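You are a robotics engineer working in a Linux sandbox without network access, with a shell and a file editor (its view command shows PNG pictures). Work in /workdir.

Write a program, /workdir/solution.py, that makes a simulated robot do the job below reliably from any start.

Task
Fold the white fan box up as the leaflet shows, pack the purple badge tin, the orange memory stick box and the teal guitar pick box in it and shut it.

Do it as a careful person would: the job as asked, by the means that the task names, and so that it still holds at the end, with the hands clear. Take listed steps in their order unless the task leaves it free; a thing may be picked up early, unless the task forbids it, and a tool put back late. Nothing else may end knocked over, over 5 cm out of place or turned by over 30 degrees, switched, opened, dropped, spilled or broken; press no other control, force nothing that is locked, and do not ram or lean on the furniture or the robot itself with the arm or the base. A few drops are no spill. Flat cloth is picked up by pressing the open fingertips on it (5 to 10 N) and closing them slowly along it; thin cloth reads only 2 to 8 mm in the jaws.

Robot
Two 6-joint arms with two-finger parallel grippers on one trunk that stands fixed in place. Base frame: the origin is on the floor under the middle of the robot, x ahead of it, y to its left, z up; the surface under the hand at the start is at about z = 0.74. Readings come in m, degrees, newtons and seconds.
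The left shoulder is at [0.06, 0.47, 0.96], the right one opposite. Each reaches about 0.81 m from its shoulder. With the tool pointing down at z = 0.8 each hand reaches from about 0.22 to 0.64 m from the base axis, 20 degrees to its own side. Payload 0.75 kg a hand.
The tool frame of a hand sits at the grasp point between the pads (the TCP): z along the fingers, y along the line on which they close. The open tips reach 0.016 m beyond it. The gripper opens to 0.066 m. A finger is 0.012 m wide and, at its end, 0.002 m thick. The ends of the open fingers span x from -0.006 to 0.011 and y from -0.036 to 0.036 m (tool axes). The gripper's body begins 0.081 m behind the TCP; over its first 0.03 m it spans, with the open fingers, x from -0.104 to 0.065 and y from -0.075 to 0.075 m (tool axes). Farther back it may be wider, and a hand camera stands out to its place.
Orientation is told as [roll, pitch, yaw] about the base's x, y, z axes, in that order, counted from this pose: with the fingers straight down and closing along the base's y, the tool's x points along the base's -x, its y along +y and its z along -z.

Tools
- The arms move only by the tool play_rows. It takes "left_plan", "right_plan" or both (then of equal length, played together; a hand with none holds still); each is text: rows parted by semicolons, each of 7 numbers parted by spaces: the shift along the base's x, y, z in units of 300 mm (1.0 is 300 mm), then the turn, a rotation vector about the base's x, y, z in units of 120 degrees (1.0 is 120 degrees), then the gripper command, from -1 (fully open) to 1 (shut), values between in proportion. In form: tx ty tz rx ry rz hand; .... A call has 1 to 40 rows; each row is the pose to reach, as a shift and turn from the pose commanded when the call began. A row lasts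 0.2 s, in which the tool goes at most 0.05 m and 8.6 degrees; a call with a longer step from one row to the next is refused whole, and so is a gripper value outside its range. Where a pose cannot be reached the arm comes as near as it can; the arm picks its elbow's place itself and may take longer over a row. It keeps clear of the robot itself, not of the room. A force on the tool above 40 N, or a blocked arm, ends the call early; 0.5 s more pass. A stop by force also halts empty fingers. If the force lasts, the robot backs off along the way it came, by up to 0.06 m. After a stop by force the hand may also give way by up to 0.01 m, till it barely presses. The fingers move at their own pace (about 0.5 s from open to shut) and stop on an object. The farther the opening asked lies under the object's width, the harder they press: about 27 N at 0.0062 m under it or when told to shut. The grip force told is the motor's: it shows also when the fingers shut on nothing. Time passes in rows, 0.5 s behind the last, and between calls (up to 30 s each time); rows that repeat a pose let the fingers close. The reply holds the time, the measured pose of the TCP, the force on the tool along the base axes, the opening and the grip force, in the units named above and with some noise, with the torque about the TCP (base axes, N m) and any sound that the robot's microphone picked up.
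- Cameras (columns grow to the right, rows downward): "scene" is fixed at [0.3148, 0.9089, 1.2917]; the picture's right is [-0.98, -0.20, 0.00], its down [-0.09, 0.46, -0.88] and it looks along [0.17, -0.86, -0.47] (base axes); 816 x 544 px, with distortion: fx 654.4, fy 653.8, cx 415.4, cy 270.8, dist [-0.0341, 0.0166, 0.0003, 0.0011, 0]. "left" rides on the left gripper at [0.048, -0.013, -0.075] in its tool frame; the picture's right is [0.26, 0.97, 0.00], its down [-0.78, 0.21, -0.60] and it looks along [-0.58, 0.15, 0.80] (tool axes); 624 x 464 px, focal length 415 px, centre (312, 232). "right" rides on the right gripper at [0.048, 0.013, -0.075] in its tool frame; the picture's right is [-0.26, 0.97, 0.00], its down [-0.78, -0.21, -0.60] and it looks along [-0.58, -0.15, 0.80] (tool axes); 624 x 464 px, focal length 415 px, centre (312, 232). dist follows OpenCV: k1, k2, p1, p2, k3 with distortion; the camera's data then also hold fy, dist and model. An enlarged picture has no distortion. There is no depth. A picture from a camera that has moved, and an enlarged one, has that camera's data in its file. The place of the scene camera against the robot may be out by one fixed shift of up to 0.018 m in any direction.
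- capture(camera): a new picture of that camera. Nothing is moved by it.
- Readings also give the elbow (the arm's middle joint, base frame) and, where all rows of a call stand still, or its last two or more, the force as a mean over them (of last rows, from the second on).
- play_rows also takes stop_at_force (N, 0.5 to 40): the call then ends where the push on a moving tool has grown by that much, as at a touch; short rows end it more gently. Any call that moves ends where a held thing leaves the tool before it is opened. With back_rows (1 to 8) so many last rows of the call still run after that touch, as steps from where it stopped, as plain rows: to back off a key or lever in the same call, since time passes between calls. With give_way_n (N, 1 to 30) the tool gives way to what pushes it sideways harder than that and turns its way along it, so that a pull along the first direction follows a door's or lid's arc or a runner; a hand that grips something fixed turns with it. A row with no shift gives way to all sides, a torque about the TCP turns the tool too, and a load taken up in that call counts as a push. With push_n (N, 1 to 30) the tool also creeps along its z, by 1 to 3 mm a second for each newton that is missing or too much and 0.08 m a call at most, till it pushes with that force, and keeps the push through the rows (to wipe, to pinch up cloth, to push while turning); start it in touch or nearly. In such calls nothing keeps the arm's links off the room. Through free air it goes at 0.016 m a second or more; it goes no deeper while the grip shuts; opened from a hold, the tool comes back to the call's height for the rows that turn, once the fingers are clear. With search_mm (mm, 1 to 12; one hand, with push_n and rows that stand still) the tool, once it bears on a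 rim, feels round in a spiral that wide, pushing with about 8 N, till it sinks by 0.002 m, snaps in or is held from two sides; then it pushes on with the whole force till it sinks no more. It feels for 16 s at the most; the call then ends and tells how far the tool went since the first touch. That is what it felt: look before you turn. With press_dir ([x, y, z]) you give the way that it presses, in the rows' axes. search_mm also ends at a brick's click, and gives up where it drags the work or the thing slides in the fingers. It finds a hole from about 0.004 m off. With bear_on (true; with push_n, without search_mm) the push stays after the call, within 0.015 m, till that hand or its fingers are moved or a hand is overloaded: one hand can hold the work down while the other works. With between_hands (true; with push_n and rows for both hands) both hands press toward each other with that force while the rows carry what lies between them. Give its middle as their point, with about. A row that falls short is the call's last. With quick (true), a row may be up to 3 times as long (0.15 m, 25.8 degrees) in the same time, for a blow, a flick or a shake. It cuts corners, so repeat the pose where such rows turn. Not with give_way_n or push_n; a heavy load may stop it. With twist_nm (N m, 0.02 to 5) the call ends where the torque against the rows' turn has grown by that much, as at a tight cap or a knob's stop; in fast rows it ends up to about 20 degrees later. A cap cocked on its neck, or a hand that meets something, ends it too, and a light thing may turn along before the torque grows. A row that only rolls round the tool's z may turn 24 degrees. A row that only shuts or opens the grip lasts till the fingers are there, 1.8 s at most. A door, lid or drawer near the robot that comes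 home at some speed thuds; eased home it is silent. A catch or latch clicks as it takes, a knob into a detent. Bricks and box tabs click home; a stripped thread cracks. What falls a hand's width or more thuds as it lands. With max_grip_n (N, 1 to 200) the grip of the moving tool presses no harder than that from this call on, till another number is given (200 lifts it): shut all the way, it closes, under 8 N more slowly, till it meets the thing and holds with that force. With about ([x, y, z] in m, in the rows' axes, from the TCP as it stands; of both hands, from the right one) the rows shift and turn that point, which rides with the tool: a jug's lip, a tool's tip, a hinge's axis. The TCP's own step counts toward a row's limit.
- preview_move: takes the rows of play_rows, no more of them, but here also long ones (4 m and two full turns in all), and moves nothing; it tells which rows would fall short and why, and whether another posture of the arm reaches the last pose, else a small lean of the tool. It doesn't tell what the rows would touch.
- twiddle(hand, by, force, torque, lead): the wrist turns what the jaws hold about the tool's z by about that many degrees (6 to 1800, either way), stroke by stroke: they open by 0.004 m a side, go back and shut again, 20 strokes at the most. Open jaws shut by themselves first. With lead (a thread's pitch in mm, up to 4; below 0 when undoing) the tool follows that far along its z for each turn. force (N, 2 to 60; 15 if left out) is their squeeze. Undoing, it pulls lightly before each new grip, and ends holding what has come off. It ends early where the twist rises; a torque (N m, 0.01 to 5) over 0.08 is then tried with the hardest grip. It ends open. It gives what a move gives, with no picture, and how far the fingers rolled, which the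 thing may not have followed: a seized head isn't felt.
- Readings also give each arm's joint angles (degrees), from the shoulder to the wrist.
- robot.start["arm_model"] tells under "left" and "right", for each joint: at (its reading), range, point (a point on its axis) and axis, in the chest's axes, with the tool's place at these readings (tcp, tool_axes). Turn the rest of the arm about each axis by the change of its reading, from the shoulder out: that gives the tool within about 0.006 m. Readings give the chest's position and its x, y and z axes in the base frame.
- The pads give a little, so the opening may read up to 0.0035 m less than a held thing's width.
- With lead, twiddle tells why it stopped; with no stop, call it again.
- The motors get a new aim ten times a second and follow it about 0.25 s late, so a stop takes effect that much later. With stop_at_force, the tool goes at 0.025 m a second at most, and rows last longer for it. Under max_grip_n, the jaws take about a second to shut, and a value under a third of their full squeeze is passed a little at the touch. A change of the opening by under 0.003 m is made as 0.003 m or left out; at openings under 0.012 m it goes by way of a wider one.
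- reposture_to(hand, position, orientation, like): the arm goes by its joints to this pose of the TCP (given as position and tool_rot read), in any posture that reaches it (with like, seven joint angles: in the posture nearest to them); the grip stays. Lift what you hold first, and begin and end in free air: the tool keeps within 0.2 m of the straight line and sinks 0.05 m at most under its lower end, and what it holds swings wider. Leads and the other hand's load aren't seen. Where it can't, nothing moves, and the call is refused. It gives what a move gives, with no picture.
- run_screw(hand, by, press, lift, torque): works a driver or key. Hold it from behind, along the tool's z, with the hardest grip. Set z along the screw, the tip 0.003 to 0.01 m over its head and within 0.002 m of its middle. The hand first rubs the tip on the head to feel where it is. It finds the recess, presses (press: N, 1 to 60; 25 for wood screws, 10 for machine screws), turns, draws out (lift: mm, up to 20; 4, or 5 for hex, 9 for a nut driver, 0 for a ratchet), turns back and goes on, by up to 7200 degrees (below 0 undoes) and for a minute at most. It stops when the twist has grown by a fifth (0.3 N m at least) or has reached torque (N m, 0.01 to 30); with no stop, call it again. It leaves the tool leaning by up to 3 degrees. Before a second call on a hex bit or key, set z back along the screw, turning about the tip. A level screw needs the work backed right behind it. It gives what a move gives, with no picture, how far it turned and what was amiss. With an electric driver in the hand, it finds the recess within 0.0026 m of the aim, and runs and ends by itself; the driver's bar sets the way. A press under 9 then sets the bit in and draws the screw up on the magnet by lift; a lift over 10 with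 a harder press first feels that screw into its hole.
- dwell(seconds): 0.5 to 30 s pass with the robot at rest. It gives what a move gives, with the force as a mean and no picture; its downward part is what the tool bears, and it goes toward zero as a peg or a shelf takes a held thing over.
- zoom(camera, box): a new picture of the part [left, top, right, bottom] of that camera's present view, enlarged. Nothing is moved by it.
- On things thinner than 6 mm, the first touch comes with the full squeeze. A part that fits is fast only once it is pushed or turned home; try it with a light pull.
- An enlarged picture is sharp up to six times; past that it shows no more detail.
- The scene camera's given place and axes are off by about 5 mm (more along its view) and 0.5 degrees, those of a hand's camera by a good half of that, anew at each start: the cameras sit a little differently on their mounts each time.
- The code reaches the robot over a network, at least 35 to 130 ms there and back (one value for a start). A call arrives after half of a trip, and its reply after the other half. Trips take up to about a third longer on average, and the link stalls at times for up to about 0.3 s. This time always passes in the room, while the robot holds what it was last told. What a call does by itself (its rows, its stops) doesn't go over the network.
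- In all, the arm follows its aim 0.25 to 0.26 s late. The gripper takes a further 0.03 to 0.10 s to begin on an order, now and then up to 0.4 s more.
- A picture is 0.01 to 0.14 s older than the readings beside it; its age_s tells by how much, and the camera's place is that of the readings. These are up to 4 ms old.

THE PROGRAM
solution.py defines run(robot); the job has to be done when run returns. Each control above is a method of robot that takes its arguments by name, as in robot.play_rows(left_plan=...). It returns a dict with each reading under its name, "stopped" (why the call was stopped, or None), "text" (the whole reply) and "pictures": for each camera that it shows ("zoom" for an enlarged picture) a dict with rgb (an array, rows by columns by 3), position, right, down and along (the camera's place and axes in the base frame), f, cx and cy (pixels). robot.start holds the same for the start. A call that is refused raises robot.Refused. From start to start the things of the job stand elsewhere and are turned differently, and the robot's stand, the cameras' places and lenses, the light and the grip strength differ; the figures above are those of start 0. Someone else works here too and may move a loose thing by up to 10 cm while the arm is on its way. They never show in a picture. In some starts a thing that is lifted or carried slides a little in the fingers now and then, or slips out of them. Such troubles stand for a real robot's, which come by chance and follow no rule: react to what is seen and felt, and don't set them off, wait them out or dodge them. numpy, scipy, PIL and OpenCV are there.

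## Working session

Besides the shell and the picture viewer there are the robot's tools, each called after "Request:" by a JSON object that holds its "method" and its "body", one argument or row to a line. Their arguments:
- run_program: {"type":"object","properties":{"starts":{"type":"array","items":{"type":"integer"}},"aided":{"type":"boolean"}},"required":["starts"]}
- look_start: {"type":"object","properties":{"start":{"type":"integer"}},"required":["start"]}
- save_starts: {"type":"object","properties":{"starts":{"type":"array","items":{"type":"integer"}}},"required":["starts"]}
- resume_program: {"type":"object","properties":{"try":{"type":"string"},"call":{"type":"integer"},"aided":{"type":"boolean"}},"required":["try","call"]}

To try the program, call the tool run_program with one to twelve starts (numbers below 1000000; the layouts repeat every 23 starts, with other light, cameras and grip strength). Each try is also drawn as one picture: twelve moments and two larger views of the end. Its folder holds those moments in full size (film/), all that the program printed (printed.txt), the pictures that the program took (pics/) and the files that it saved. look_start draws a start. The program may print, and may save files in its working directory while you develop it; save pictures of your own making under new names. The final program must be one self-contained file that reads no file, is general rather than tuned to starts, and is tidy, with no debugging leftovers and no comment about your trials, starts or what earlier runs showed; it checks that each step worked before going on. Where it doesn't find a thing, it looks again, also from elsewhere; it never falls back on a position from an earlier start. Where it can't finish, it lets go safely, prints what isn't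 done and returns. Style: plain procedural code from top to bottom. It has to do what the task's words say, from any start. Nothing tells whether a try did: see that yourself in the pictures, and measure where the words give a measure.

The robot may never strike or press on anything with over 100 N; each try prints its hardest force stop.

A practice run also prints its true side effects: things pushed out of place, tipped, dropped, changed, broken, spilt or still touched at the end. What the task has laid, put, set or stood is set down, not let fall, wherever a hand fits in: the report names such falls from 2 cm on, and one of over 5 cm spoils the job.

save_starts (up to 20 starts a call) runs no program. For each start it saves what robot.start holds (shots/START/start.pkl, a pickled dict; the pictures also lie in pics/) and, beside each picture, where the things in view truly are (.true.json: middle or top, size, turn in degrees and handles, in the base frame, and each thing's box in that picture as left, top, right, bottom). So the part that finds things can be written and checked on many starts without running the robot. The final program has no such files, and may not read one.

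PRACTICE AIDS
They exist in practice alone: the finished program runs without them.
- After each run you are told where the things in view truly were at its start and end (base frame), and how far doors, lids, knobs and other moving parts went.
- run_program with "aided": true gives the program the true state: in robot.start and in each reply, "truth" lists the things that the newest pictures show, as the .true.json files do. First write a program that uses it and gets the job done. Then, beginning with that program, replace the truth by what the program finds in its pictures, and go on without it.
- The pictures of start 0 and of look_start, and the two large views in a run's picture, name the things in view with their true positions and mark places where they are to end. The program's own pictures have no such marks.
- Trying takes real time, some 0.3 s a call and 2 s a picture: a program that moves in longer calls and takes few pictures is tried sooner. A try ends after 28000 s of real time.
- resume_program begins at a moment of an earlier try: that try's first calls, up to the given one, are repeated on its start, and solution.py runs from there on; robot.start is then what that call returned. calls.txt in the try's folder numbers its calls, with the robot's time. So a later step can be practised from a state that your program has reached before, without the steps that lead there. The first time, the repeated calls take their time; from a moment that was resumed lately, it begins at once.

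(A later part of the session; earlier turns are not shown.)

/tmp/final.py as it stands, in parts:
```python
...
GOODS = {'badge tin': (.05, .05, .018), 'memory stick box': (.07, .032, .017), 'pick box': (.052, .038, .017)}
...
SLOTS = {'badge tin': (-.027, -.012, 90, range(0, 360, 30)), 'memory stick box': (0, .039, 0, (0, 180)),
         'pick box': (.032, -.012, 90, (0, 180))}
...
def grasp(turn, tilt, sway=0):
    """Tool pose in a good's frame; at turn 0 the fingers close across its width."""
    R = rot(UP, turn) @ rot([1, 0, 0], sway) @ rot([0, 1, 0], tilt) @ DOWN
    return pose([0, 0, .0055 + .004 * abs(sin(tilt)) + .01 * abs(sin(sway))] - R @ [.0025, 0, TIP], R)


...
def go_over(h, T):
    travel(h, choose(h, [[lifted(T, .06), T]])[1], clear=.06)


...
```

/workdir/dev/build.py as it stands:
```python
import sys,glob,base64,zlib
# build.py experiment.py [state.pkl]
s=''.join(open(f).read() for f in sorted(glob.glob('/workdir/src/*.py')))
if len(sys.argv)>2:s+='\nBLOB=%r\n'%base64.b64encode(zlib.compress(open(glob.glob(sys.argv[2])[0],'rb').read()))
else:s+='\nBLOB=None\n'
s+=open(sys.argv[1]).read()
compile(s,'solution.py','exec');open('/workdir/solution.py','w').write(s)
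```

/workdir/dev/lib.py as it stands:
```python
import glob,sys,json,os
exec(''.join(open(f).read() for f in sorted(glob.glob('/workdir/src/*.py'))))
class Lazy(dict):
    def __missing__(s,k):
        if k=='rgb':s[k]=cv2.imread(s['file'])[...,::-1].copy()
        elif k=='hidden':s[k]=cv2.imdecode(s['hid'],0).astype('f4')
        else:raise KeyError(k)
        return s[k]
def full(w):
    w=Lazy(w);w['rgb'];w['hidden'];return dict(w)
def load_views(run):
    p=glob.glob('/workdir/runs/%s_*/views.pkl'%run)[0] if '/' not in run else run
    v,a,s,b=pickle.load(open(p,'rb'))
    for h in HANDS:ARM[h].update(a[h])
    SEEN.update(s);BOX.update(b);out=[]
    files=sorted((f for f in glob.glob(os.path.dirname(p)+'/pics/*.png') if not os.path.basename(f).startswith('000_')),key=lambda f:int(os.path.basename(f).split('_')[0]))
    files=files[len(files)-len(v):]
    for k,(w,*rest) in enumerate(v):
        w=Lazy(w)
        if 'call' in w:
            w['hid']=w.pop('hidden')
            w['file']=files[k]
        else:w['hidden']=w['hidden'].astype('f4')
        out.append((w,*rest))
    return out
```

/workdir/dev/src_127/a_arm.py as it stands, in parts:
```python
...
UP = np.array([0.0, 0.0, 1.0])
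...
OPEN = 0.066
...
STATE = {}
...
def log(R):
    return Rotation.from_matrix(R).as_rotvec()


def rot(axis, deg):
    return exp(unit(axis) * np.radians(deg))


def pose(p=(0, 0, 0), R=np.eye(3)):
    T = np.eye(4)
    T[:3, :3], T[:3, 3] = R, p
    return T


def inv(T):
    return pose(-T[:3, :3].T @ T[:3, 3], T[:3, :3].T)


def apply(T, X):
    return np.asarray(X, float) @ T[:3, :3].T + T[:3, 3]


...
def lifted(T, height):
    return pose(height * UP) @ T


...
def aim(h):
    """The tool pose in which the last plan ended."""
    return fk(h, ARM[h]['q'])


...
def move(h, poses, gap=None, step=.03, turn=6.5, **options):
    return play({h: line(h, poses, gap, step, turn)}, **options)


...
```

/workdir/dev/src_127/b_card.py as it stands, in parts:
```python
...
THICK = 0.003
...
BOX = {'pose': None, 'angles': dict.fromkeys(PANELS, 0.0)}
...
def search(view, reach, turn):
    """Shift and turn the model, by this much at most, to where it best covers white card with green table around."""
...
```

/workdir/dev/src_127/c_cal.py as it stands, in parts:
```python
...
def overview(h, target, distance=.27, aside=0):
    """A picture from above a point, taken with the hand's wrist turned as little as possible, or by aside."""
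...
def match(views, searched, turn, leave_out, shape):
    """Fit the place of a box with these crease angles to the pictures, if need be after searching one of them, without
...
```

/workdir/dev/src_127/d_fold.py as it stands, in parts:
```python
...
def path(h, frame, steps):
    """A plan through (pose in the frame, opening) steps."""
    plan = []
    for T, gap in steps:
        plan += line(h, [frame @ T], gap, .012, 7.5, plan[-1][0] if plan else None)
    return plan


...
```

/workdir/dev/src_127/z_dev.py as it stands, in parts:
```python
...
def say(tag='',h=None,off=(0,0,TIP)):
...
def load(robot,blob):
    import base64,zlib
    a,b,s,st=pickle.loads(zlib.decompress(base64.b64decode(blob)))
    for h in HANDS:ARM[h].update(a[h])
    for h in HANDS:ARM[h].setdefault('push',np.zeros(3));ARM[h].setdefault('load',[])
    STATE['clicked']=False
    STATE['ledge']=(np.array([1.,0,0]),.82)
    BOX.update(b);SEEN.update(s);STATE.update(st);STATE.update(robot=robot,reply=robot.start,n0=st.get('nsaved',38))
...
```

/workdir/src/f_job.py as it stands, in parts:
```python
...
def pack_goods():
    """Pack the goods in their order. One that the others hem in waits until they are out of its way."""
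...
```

```bash
cd /workdir; sed -n '/SAVED t5/,/SAVED t6/p' runs/128_start106/log.txt | cut -c1-150
```

```text
SAVED t5 call 388
m0.9 badge [ 590. -165.  749.] [1. 1.] 64
m0.3 badge [ 592. -166.  749.] [ 3. -0.] 28
took badge tin t752 @[1 -2] | tip [411 417 16] err [1 2 1] F [-9 7 -1] gap 49/8N
set t763 @[1 -2] | tip [319 111 5] err [-1 0 -1] F [6 0 6] gap 49/8N
m0.5 badge [339.  31. 740.] [ 2. -1.] 86
m0.3 badge [340.  31. 740.] [ 3. -1.] -29
took badge tin t785 @[1 -2] | tip [314 113 7] err [-0 1 1] F [4 5 -1] gap 49/8N
r0.95/1 set t796 @[0 -3] | tip [-27 -9 9] err [0 0 1] F [-1 1 9] gap 49/8N
m0.6 badge [349. 394. 743.] [ 2. -1.] -46
m0.4 memor [ 543. -102.  749.] [4. 0.] -1
m3.2 m0.2 memor [ 543. -101.  749.] [4. 1.] 0
took memory stick box t824 @[0 -3] | tip [364 349 13] err [2 -1 -4] F [-8 5 -3] gap 31/7N
set t834 @[0 -3] | tip [315 113 3] err [1 0 -5] F [5 -1 2] gap 31/8N
m1.2 memor [338.  31. 740.] [2. 0.] -1
m4.1 m0.4 memor [338.  29. 740.] [ 2. -2.] 0
took memory stick box t850 @[0 -3] | tip [315 112 7] err [-0 0 1] F [2 2 -3] gap 31/8N
r0.00/0 set t858 @[0 -3] | tip [-2 38 9] err [0 -1 1] F [-0 -1 11] gap 31/8N
m0.8 memor [385. 351. 743.] [ 2. -2.] 1
m1.0 pick  [471. -67. 749.] [ 3. -1.] -3
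m0.8 pick  [472. -67. 749.] [ 4. -1.] 0
took pick box t887 @[0 -3] | tip [360 272 11] err [2 -1 -4] F [-10 4 -2] gap 51/8N
set t897 @[0 -3] | tip [319 114 1] err [2 -0 -5] F [-2 0 6] gap 51/8N
m0.4 pick  [338.  29. 740.] [2. 0.] 0
m0.6 pick  [338.  28. 740.] [ 2. -1.] 1
took pick box t916 @[0 -3] | tip [316 111 6] err [-0 -2 0] F [-1 -1 -0] gap 37/7N
r0.98/1 set t926 @[1 -2] | tip [32 -9 9] err [0 1 0] F [-1 -2 11] gap 37/8N
m1.1 pick  [329. 339. 743.] [ 4. -1.] 1
== pack_goods t932 box 348 366 -111 
SAVED t6 call 510
```

```bash
cd /workdir; cat > dev/m_drop.py <<'EOF'
def true_goods():
    out=[]
    for t in STATE['reply'].get('truth') or []:
        for n in GOODS:
            if t['name'].endswith(n):
                p=apply(inv(BOX['pose']),t['centre'])*1000
                out.append('%s %s tilt %s'%(n[:4],(p if np.abs(p[:2]).max()<130 else np.array(t['centre'])*1000).round(),t.get('tilt')))
    return '; '.join(out)
def main(robot):
    STATE['tail']=70
    real=take;count={}
    def taking(h,name,T,G):
        ok=real(h,name,T,G)
        if ok:
            k=count[name]=count.get(name,0)+1
            if (name[:3],k) in DROPS:
                kind,p=DROPS[name[:3],k]
                here=aim(h)
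                if kind=='box':
                    u,v,closing,_=SLOTS[name];goal=BOX['pose']@pose([p[0],p[1],THICK])@grasp(closing+p[2],0)
                    try:go_over(h,goal)
                    except Stuck:go_over(h,goal@pose([0,0,0],rot(UP,180)))
                else:move(h,[pose([p[0],p[1],0])@here])
                move(h,[aim(h)]*3,OPEN);move(h,[aim(h)]*3);move(h,[lifted(aim(h),.03)]);move(h,[aim(h)]*4,0)
                print('DROPPED',name)
        return ok
    globals()['take']=taking
    real_find=find_good
    def finding(name,last=None):
        r=real_find(name,last);print('   true:',true_goods());return r
    globals()['find_good']=finding
    try:pack_goods()
    finally:
        overview('left',apply(BOX['pose'],[0,0,0]),.28);print('END',true_goods());say('end')
EOF
(cat dev/m_drop.py; echo "DROPS={('bad',1):('by',(-.032,.042)),('mem',2):('box',(0,-.062,0))}") > /tmp/m.py; python3 dev/build.py /tmp/m.py runs/128_start106/t5.pkl
```

```text
(no output)
```

Request:
{"method": "resume_program", "body": {
  "try": "128_start106",
  "call": 388,
  "aided": true
}}

```text
start 106: the program ran to its end; ended at 1198 s after 277 calls; force stops 1, the hardest at 40 N; side effects: none; picture: runs/129_start106/film.png
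truly, at the start (base frame, m): white fan box middle [0.319, 0.133, 0.741], turned -73.0 degrees; purple badge tin middle [0.589, -0.166, 0.758], turned 64.0 degrees; white fan box inside top [0.32, 0.134, 0.743], turned -73.0 degrees; orange memory stick box middle [0.539, -0.102, 0.757], turned 45.0 degrees; teal guitar pick box middle [0.468, -0.066, 0.757], turned 61.0 degrees; white fan box front wall middle [0.231, 0.107, 0.741], turned to -0.0 degrees (shut 90.0, open 0.0); white fan box wall top middle [0.206, 0.099, 0.741], turned to -0.0 degrees (shut 90.0, open 0.0); white fan box inner wall middle [0.182, 0.092, 0.741], turned to -0.0 degrees (shut 90.0, open 0.0); white fan box right front ear middle [0.26, 0.002, 0.741], turned to -0.0 degrees (shut 90.0, open 0.0); white fan box right side middle [0.35, 0.029, 0.741], turned to 0.0 degrees (shut 90.0, open 0.0); white fan box left front ear middle [0.197, 0.21, 0.741], turned to -0.0 degrees (shut 90.0, open 0.0); brown goods board middle [0.533, -0.11, 0.744], turned 52.0 degrees; white fan box left side middle [0.287, 0.238, 0.741], turned to 0.0 degrees (shut 90.0, open 0.0); white fan box back wall middle [0.407, 0.16, 0.741], turned to -0.0 degrees (shut 90.0, open 0.0); white fan box right back ear middle [0.438, 0.055, 0.741], turned to 0.0 degrees (shut 90.0, open 0.0); white fan box left back ear middle [0.375, 0.264, 0.741], turned to 0.0 degrees (shut 90.0, open 0.0)
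truly, at the end (base frame, m): white fan box middle [0.357, 0.357, 0.741], turned -114.0 degrees; purple badge tin middle [0.361, 0.388, 0.752], turned 17.0 degrees; white fan box inside top [0.358, 0.356, 0.743], turned -114.0 degrees; orange memory stick box middle [0.311, 0.377, 0.759], turned -114.0 degrees; teal guitar pick box middle [0.327, 0.33, 0.751], turned -25.0 degrees; white fan box wall top middle [0.296, 0.384, 0.787], turned to 84.5 degrees (shut 90.0, open 0.0); white fan box right front ear middle [0.273, 0.33, 0.764], turned to 89.6 degrees (shut 90.0, open 0.0); white fan box inner wall middle [0.3, 0.382, 0.765], turned to 94.5 degrees (shut 90.0, open 0.0); white fan box front wall middle [0.293, 0.385, 0.764], turned to 89.4 degrees (shut 90.0, open 0.0); white fan box right side middle [0.322, 0.278, 0.764], turned to 89.2 degrees (shut 90.0, open 0.0); white fan box right back ear middle [0.395, 0.273, 0.764], turned to 83.3 degrees (shut 90.0, open 0.0); white fan box left side middle [0.392, 0.437, 0.764], turned to 89.2 degrees (shut 90.0, open 0.0); white fan box left back ear middle [0.445, 0.386, 0.764], turned to 82.7 degrees (shut 90.0, open 0.0); white fan box back wall middle [0.441, 0.32, 0.741], turned to -0.0 degrees (shut 90.0, open 0.0); white fan box lid middle [0.52, 0.285, 0.742], turned to 0.0 degrees (shut 90.0, open 0.0); white fan box right lid wing middle [0.483, 0.194, 0.742], turned to 0.1 degrees (shut 90.0, open 0.0)
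truly, parts that move: white fan box front wall turns from 90 (shut) to 0 (open) degrees: -0 at the start, -0.1 to 91 on the way, 89.4 at the end; white fan box wall top turns from 90 (shut) to 0 (open) degrees: -0 at the start, -0 to 89.7 on the way, 84.5 at the end; white fan box inner wall turns from 90 (shut) to 0 (open) degrees: -0 at the start, -0 to 119.9 on the way, 94.5 at the end; white fan box right front ear turns from 90 (shut) to 0 (open) degrees: -0 at the start, -32.8 to 160 on the way, 89.6 at the end; white fan box right side turns from 90 (shut) to 0 (open) degrees: 0 at the start, 0 to 150.5 on the way, 89.2 at the end; white fan box left front ear turns from 90 (shut) to 0 (open) degrees: -0 at the start, -33.2 to 155.4 on the way, 89.6 at the end; white fan box left side turns from 90 (shut) to 0 (open) degrees: 0 at the start, 0 to 150.7 on the way, 89.2 at the end; white fan box back wall turns from 90 (shut) to 0 (open) degrees: -0 at the start, -1.5 to 0.2 on the way, -0 at the end
 -13.  13.] tilt 0; memo [  1. -47.  22.] tilt 125; pick [468. -66. 757.] tilt 0
HEMMED IN memory stick box
m1.0 pick  [471. -66. 749.] [ 3. -0.] -1
   true: badg [-27. -13.  13.] tilt 0; memo [  1. -47.  22.] tilt 125; pick [468. -66. 757.] tilt 0
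m0.8 pick  [472. -66. 749.] [ 4. -0.] 1
took pick box t936 @[1 -4] | tip [361 272 12] err [2 -1 -3] F [-12 5 -1] gap 51/8N
set t946 @[1 -4] | tip [319 115 1] err [2 0 -5] F [-10 2 8] gap 51/9N
m0.4 pick  [339.  29. 740.] [ 3. -0.] 0
   true: badg [-27. -13.  13.] tilt 0; memo [  1. -47.  22.] tilt 125; pick [336.  29. 748.] tilt 0
m0.6 pick  [339.  27. 740.] [ 3. -2.] 1
took pick box t963 @[1 -4] | tip [315 112 3] err [-1 -1 -3] F [5 7 -2] gap 37/7N
r0.95/1 set t973 @[1 -3] | tip [32 -9 9] err [-0 0 1] F [1 -0 11] gap 37/8N
m8.3 m7.7 m5.1 m14.1 m10.4 minf m46.4 minf m62.6 minf m5.4 m4.0 m9.1 m30.1 m47.0 m2.0 m9.9 m12.8 pick  [326. 347. 743.] [0. 7.] -18
   true: badg [-26. -10.  13.] tilt 0; memo [  2. -46.  22.] tilt 129; pick [ 33. -13.  27.] tilt 38
m3.0 m7.2 m3.9 m2.8 m2.8 memor [314. 393. 743.] [ 8. 12.] 8
   true: badg [-26. -10.  13.] tilt 0; memo [  2. -46.  22.] tilt 129; pick [ 33. -13.  27.] tilt 38
HEMMED IN memory stick box
m9.2 m7.1 m4.3 m5.5 m2.7 m2.2 m3.8 m3.0 m3.0 memor [307. 388. 743.] [1. 7.] 1
   true: badg [-26. -10.  13.] tilt 0; memo [  2. -46.  22.] tilt 129; pick [ 33. -13.  27.] tilt 38
m3.6 m4.1 m4.0 memor [308. 384. 743.] [2. 3.] -12
took memory stick box t1109 @[4 8] | tip [-4 -46 9] err [-1 -1 -0] F [0 -0 -5] gap 30/2N
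m5.2 m4.3 m4.1 m6.9 m6.9 m6.0 m5.7 m5.0 m4.0 m3.7 m4.1 m3.2 m2.9 END badg [-24.   2.  13.] tilt 0; memo [  4. -40.  20.] tilt 90; pick [42. -8. 12.] tilt 0
end t1198 box 357 357 -114 sL=89 sR=89 feL=90 feR=90 beL=83 beR=83 F=89 T=84 I=94
Traceback (most recent call last):
  File "solution.py", line 2262, in run
    try:main(robot)
        ~~~~^^^^^^^
  File "solution.py", line 2321, in main
    try:pack_goods()
        ~~~~~~~~~~^^
  File "solution.py", line 2089, in pack_goods
    waiting = [name for name in waiting if not pack(name, fussy)]
                                               ~~~~^^^^^^^^^^^^^
  File "solution.py", line 2059, in pack
    T, beside = find_good(name, T)
                ~~~~~~~~~^^^^^^^^^
  File "solution.py", line 2319, in finding
    r=real_find(name,last);print('   true:',true_goods());return r
  File "solution.py", line 1746, in find_good
    raise Stuck('the %s was not found' % name)
<run_path>.Stuck: the memory stick box was not found
```

```bash
cd /workdir; head -22 runs/129_start106/log.txt | cut -c1-170; ls runs/129_start106/pics/*.png | xargs -n1 basename | tr '\n' ' '
```

```text
m1.1 badge [ 589. -165.  749.] [0. 1.] 82
   true: badg [ 589. -166.  758.] tilt 0; memo [ 539. -102.  757.] tilt 0; pick [468. -66. 757.] tilt 0
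m0.3 badge [ 592. -165.  749.] [3. 1.] -67
took badge tin t748 @[1 -2] | tip [408 418 14] err [2 -1 -3] F [-9 7 -2] gap 49/8N
DROPPED badge tin
m1.0 badge [ 572. -135.  749.] [1. 0.] 26
   true: badg [ 571. -135.  758.] tilt 0; memo [ 539. -102.  757.] tilt 0; pick [468. -66. 757.] tilt 0
m0.5 badge [ 575. -135.  749.] [4. 0.] -60
took badge tin t786 @[1 -2] | tip [387 390 16] err [-1 -1 1] F [-2 2 -1] gap 49/8N
set t796 @[1 -2] | tip [319 113 5] err [-1 0 -2] F [3 0 5] gap 49/9N
m0.3 badge [338.  31. 740.] [ 2. -0.] -70
   true: badg [336.  31. 749.] tilt 0; memo [ 539. -101.  757.] tilt 0; pick [468. -66. 757.] tilt 0
m0.4 badge [339.  30. 740.] [ 3. -1.] -6
took badge tin t818 @[1 -2] | tip [317 113 7] err [1 1 1] F [3 4 -1] gap 49/8N
r0.94/1 set t827 @[0 -3] | tip [-27 -10 8] err [-0 -1 -0] F [1 -2 9] gap 49/8N
m0.7 badge [349. 395. 743.] [2. 0.] -63
   true: badg [-26. -15.  13.] tilt 0; memo [ 539. -101.  757.] tilt 0; pick [468. -66. 757.] tilt 0
m0.4 memor [ 542. -101.  749.] [3. 0.] -2
   true: badg [-26. -15.  13.] tilt 0; memo [ 539. -101.  757.] tilt 0; pick [468. -66. 757.] tilt 0
m3.0 m0.3 memor [ 542. -101.  749.] [3. 0.] -1
took memory stick box t857 @[0 -3] | tip [362 349 16] err [0 -0 -1] F [-3 2 -1] gap 31/8N
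set t867 @[0 -3] | tip [315 113 6] err [1 0 -2] F [8 -1 7] gap 31/7N
435_zoom.png 438_right.png 441_left.png 444_right.png 459_right.png 461_right.png 464_left.png 467_right.png 484_right.png 487_left.png 495_left.png 503_left.png 506_right.png 509_left.png 513_right.png 528_right.png 531_left.png 542_left.png 546_left.png 548_left.png 551_right.png 554_left.png 557_right.png 573_right.png 576_left.png 581_left.png 589_left.png 592_right.png 596_left.png 599_right.png 602_left.png 605_right.png 608_left.png 611_right.png 614_left.png 617_right.png 620_left.png 623_right.png 626_left.png 629_left.png 632_right.png 635_left.png 638_right.png 641_left.png 644_right.png 647_left.png 650_right.png 652_right.png 655_left.png 658_right.png 662_left.png 664_left.png 673_left.png 676_right.png 679_left.png 682_right.png 685_left.png 688_right.png 691_left.png 694_right.png 697_left.png 701_right.png 704_left.png 707_right.png 710_left.png 713_right.png 716_left.png 719_right.png 721_left.png 
```

View /workdir/runs/129_start106/film.png

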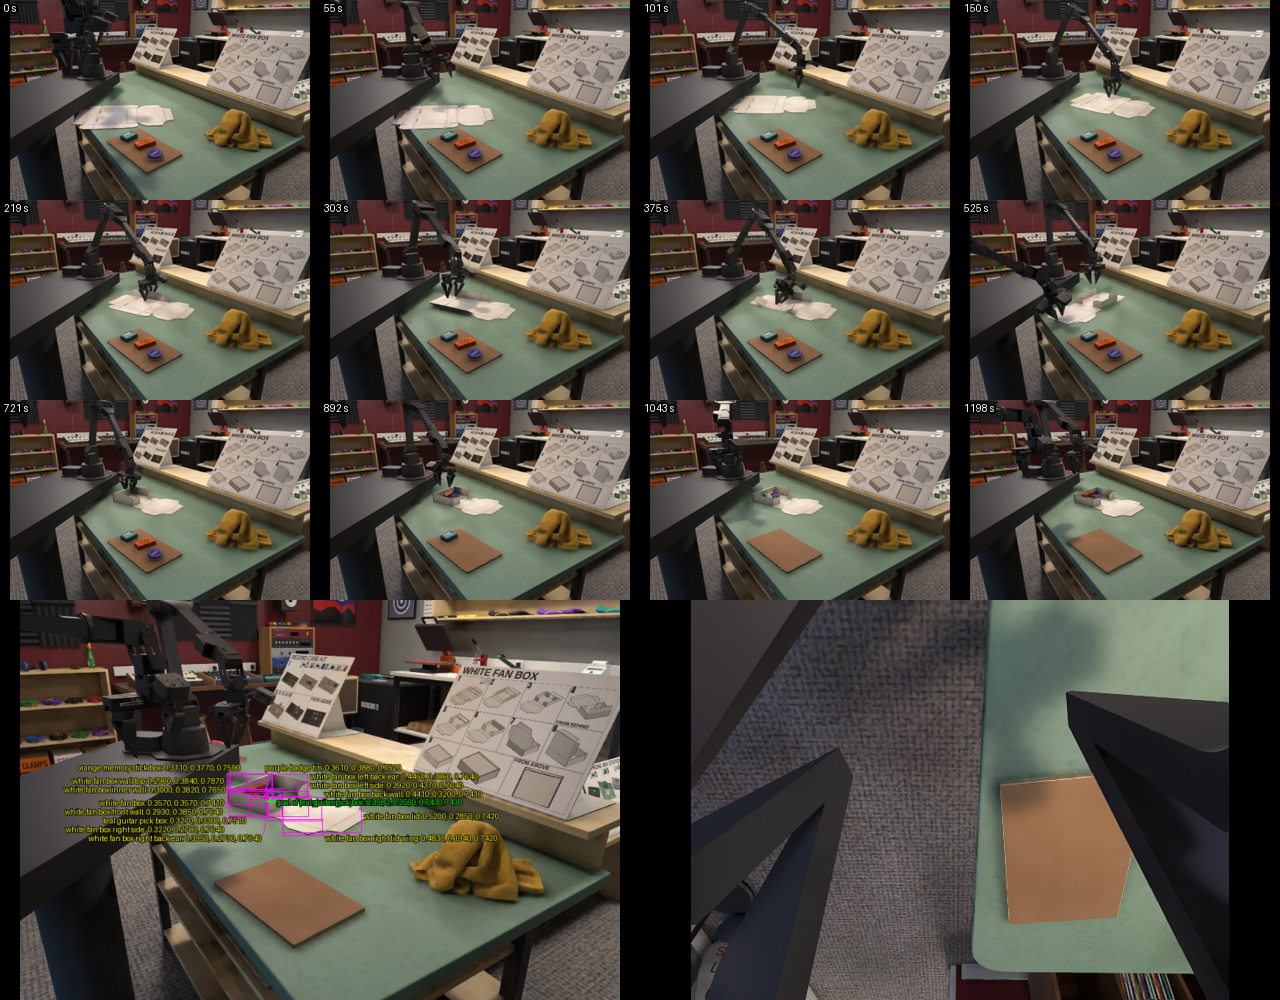

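```bash
cd /workdir; python3 - <<'EOF'
import glob,re
n=0;carr=0
for p in sorted(glob.glob('runs/*/log.txt')):
    L=open(p).read().split('\n')
    if not any(l.startswith('took') for l in L) or '129_' in p:continue
    n+=1;holding=None
    for i,l in enumerate(L):
        m=re.match(r'took (.*?) t\d+.*gap (\d+)/(\d+)N',l)
        if m:
            if int(m[3])>=3:holding=(i,l);carr+=1
            continue
        if holding:
            if re.search(r'\bset t\d+',l):holding=None
            elif re.match(r'(m[\d.inf]+ )+(badge|memor|pick)',l):
                print(p[5:-8],'|',holding[1][:30],'|',' / '.join(x[:75] for x in L[holding[0]+1:i+1]));holding=None
print(n,carr)
EOF
grep -c "" runs/127_start*/calls.txt | tr '\n' ' '; uptime; nproc
```

```text
092_start15 | took memory stick box t822 T=8 | ENDED stopped in row 5 (left hand): the held thing left the tool; the comma / r0.00/0 minf m0.6 memor [320.  32. 740.] [-9. -2.] -3 / m0.3 memor [320.  32. 740.] [-9. -2.] -0
099_start36 | took badge tin t672 | tip [282 | ENDED stopped in row 5 (left hand): the held thing left the tool; the comma / r1.00/1 m0.3 badge [300.  78. 740.] / m0.3 badge [300.  77. 740.]
119_start524 | took badge tin t803 | tip [323 | ENDED stopped in row 8 (left hand): the held thing left the tool; the comma / r1.00/1 m0.4 badge [385. 181. 740.] / m0.5 badge [386. 181. 740.]
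119_start524 | took badge tin t835 | tip [161 | ENDED stopped in row 5 (left hand): the held thing left the tool; the comma / r1.00/0 m0.9 badge [403. 224. 740.] / m0.4 badge [406. 222. 740.]
119_start528 | took memory stick box t864 | t | ENDED stopped in row 8 (left hand): the held thing left the tool; the comma / r0.00/0 m1.2 memor [383. 133. 740.] / m0.7 memor [382. 132. 740.]
73 423
runs/127_start106/calls.txt:596 runs/127_start113/calls.txt:718 runs/127_start78/calls.txt:784 runs/127_start79/calls.txt:674 runs/127_start80/calls.txt:711 runs/127_start81/calls.txt:796 runs/127_start82/calls.txt:659 runs/127_start84/calls.txt:714 runs/127_start85/calls.txt:705 runs/127_start86/calls.txt:809 runs/127_start87/calls.txt:729 runs/127_start88/calls.txt:729  14:36:23 up  7:50,  0 users,  load average: 0.00, 0.02, 0.05
2
```

```bash
cd /workdir; sed -n 138,228p src/d_fold.py; sed -n 22,52p runs/129_start106/log.txt | cut -c1-150 | head -12
```

```text
def tilt_for(h, point):
    """How far the fingers have to point away from the shoulder to reach a place on the table."""
    return np.interp(np.hypot(*(point - shoulder(h))[:2]), (.53, .62, .7), (0, 18, 40))


def reaching(h, point, tilt=None, spin=0):
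    """Tool pose with the fingertips at a point, tilted so that they point away from the shoulder."""
    tilt = tilt_for(h, point) if tilt is None else tilt
    R = rot(UP, heading(point - shoulder(h))) @ rot([0, 1, 0], -tilt) @ rot(UP, spin) @ DOWN
    return pose(point - R @ [.0025, 0, TIP], R)


def drag(h, spot):
    """Draw the flat blank along under the fingertips until the middle of its floor is at this spot."""
    way = [reaching(h, p + THICK * UP) for p in np.linspace(BOX['pose'][:3, 3], spot, 4)]
    _, q = choose(h, [[lifted(way[0], .05)] + way])
    travel(h, q, 0)
    move(h, [lifted(way[0], .012), lifted(way[0], .003)], step=.015)
    move(h, way[:1] * 3 + way + way[-1:], step=.015, push=-7 * UP + 3 * unit(spot - BOX['pose'][:3, 3]))
    let_go(h)
    BOX['pose'] = pose(spot, BOX['pose'][:3, :3])


def nudged(turn):
    """Where the flat blank gets to when it is turned by a push on a wing."""
    return BOX['pose'] @ turn_about([0, -.105, 0], UP, turn)


def nudge(h, turn, height):
    """Turn the flat blank by pushing a wing's edge with the pad of one finger, this far clear of the table.
    False if the fingertip caught on the table."""
    s = np.sign(turn)

    def at(angle, side):
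        edge = nudged(angle) @ pose([s * .1192, .19, height], rot(UP, 90 - 90 * s))
        tilt = tilt_for(h, edge[:3, 3]) * edge[:3, 1] @ unit(edge[:3, 3] - shoulder(h))
        return edge @ pose([0, 0, .004 * abs(sin(tilt))], rot([1, 0, 0], tilt)) @ across(0, 0, -8, OPEN, side, 1)
    angles = np.linspace(-3 * s, turn, 8)
    i, q = choose(h, [[lifted(at(angles[0], side), .06)] + [at(a, side) for a in angles] for side in (1, -1)])
    travel(h, q, OPEN)
    refresh(h)
    way = [at(a, (1, -1)[i]) for a in angles]
    move(h, [lifted(way[0], .012), lifted(way[0], .004)] + way[:1] * 2, step=.012)
    free = move(h, way + way[-1:], step=.008, stop_at_force=24)
    say('nudge', h)  # DEV
    move(h, [aim(h) @ pose([0, (1, -1)[i] * .004, -.008]), lifted(aim(h), .06)])
    BOX['pose'] = nudged(turn * free)
    return free


def carry(h, goal):
    """Take the box by a side wall and slide it to this pose."""
    start = BOX['pose']
    grips = [pose([s * .0865, 0, .023 + TIP], rot(UP, spin) @ DOWN) for s in (-1, 1) for spin in (90, -90)]
    way = [between(start, goal, t) for t in np.linspace(0, 1, 5)]
    i, q = choose(h, [[lifted(start @ G, .05)] + [T @ G for T in way] for G in grips])
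    travel(h, q, .04)
    refresh(h)
    start, G = BOX['pose'], grips[i]
    out = pose([np.sign(G[0, 3]) * .006, 0, 0])
    move(h, [start @ out @ G], .032, step=.015)
    move(h, [start @ G] * 4, 0, max_grip_n=25)
    say('wall', h)  # DEV
    move(h, [between(start, goal, t) @ G for t in np.linspace(0, 1, 5)[1:]], step=.015, turn=5)
    move(h, [goal @ out @ G] * 2, .028)
    move(h, [lifted(aim(h), .06)])
    BOX['pose'] = goal
    say('carried rm%.0f' % STATE['room'], h)  # DEV


def hold_lid():
    """Press the lid's end on the table with the right hand's fingertips, and keep pressing."""
    point = apply(BOX['pose'], [0, .255, THICK])
    for spin in (90, -90):
        T = reaching('right', point, max(tilt_for('right', point) + 1, 20), spin)
        _, q = choose('right', [[lifted(T, .04), T]])
        if off_bar('right', ik('right', T, q)) > .05:
            break
    travel('right', q, .03)
    move('right', [lifted(T, .008), T], step=.01)
    move('right', [T] * 4, push=-10 * UP)
    say('hold rm%.0f' % STATE['room'], 'right')  # DEV


def let_go(h):
    if lowest(h, ARM[h]['q']) < .06:
        move(h, [aim(h)] * 2 + [lifted(aim(h), .05)])


set t867 @[0 -3] | tip [315 113 6] err [1 0 -2] F [8 -1 7] gap 31/7N
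m1.2 memor [338.  30. 740.] [2. 0.] -1
   true: badg [-26. -15.  13.] tilt 0; memo [336.  30. 748.] tilt 0; pick [468. -66. 757.] tilt 0
m3.3 m0.4 memor [339.  28. 740.] [ 3. -2.] 0
took memory stick box t883 @[0 -3] | tip [315 111 5] err [-0 -0 -1] F [5 7 -3] gap 31/8N
DROPPED memory stick box
r0.00/0 m2.0 m0.9 m0.4 memor [310. 385. 743.] [3. 4.] 1
   true: badg [-27. -13.  13.] tilt 0; memo [  1. -47.  22.] tilt 125; pick [468. -66. 757.] tilt 0
HEMMED IN memory stick box
m1.0 pick  [471. -66. 749.] [ 3. -0.] -1
   true: badg [-27. -13.  13.] tilt 0; memo [  1. -47.  22.] tilt 125; pick [468. -66. 757.] tilt 0
m0.8 pick  [472. -66. 749.] [ 4. -0.] 1
```

```bash
cd /workdir; python3 - <<'EOF'
import cv2,numpy as np
fs=['548_left','581_left','589_left','673_left']
ims=[cv2.imread('runs/129_start106/pics/%s.png'%f) for f in fs]
cv2.imwrite('/tmp/v.png',np.vstack([np.hstack(ims[:2]),np.hstack(ims[2:])]))
EOF
```

```text
(no output)
```

View /tmp/v.png

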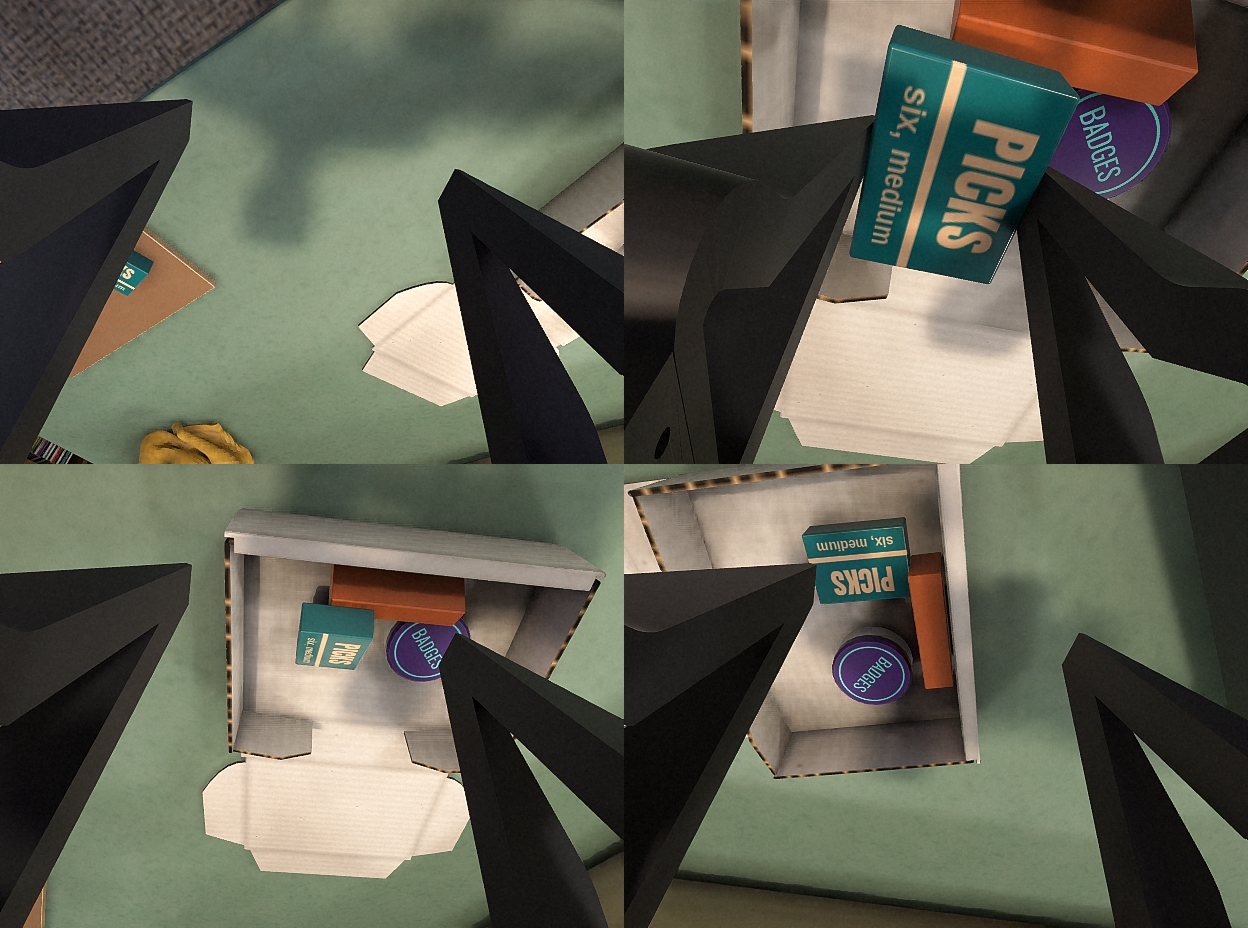

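```bash
cd /workdir; cat > /tmp/t2.py <<'EOF'
exec(open('/workdir/dev/lib.py').read())
out={n:[] for n in GOODS}
for p in sorted(glob.glob('/workdir/runs/*/views.pkl')):
    if int(p.split('/')[-2][:3])<90 or '129_' in p:continue
    L=open(os.path.dirname(p)+'/log.txt').read()
    m2=re.search(r'SAVED t6 call (\d+)',L)
    if not m2:continue
    v=pickle.load(open(p,'rb'))[0]
    w=[x for x in v if 'call' in x[0] and x[0]['call'][0]<=int(m2[1])]
    if not w or not w[-1][3]:continue
    B=w[-1][2]
    for t in w[-1][3]:
        for n in GOODS:
            if t['name'].endswith(n):out[n].append(1000*np.linalg.norm(apply(inv(B),t['centre'])[:2]-SLOTS[n][:2]))
for n in out:print(n,len(out[n]),np.sort(out[n]).round()[-8:])
EOF
python3 /tmp/t2.py
```

```text
badge tin 17 [ 6.  6.  6.  8.  8.  8.  8. 11.]
memory stick box 17 [ 6.  6.  7.  7.  8.  8.  9. 11.]
pick box 17 [ 5.  6.  6.  6.  7.  9.  9. 12.]
```

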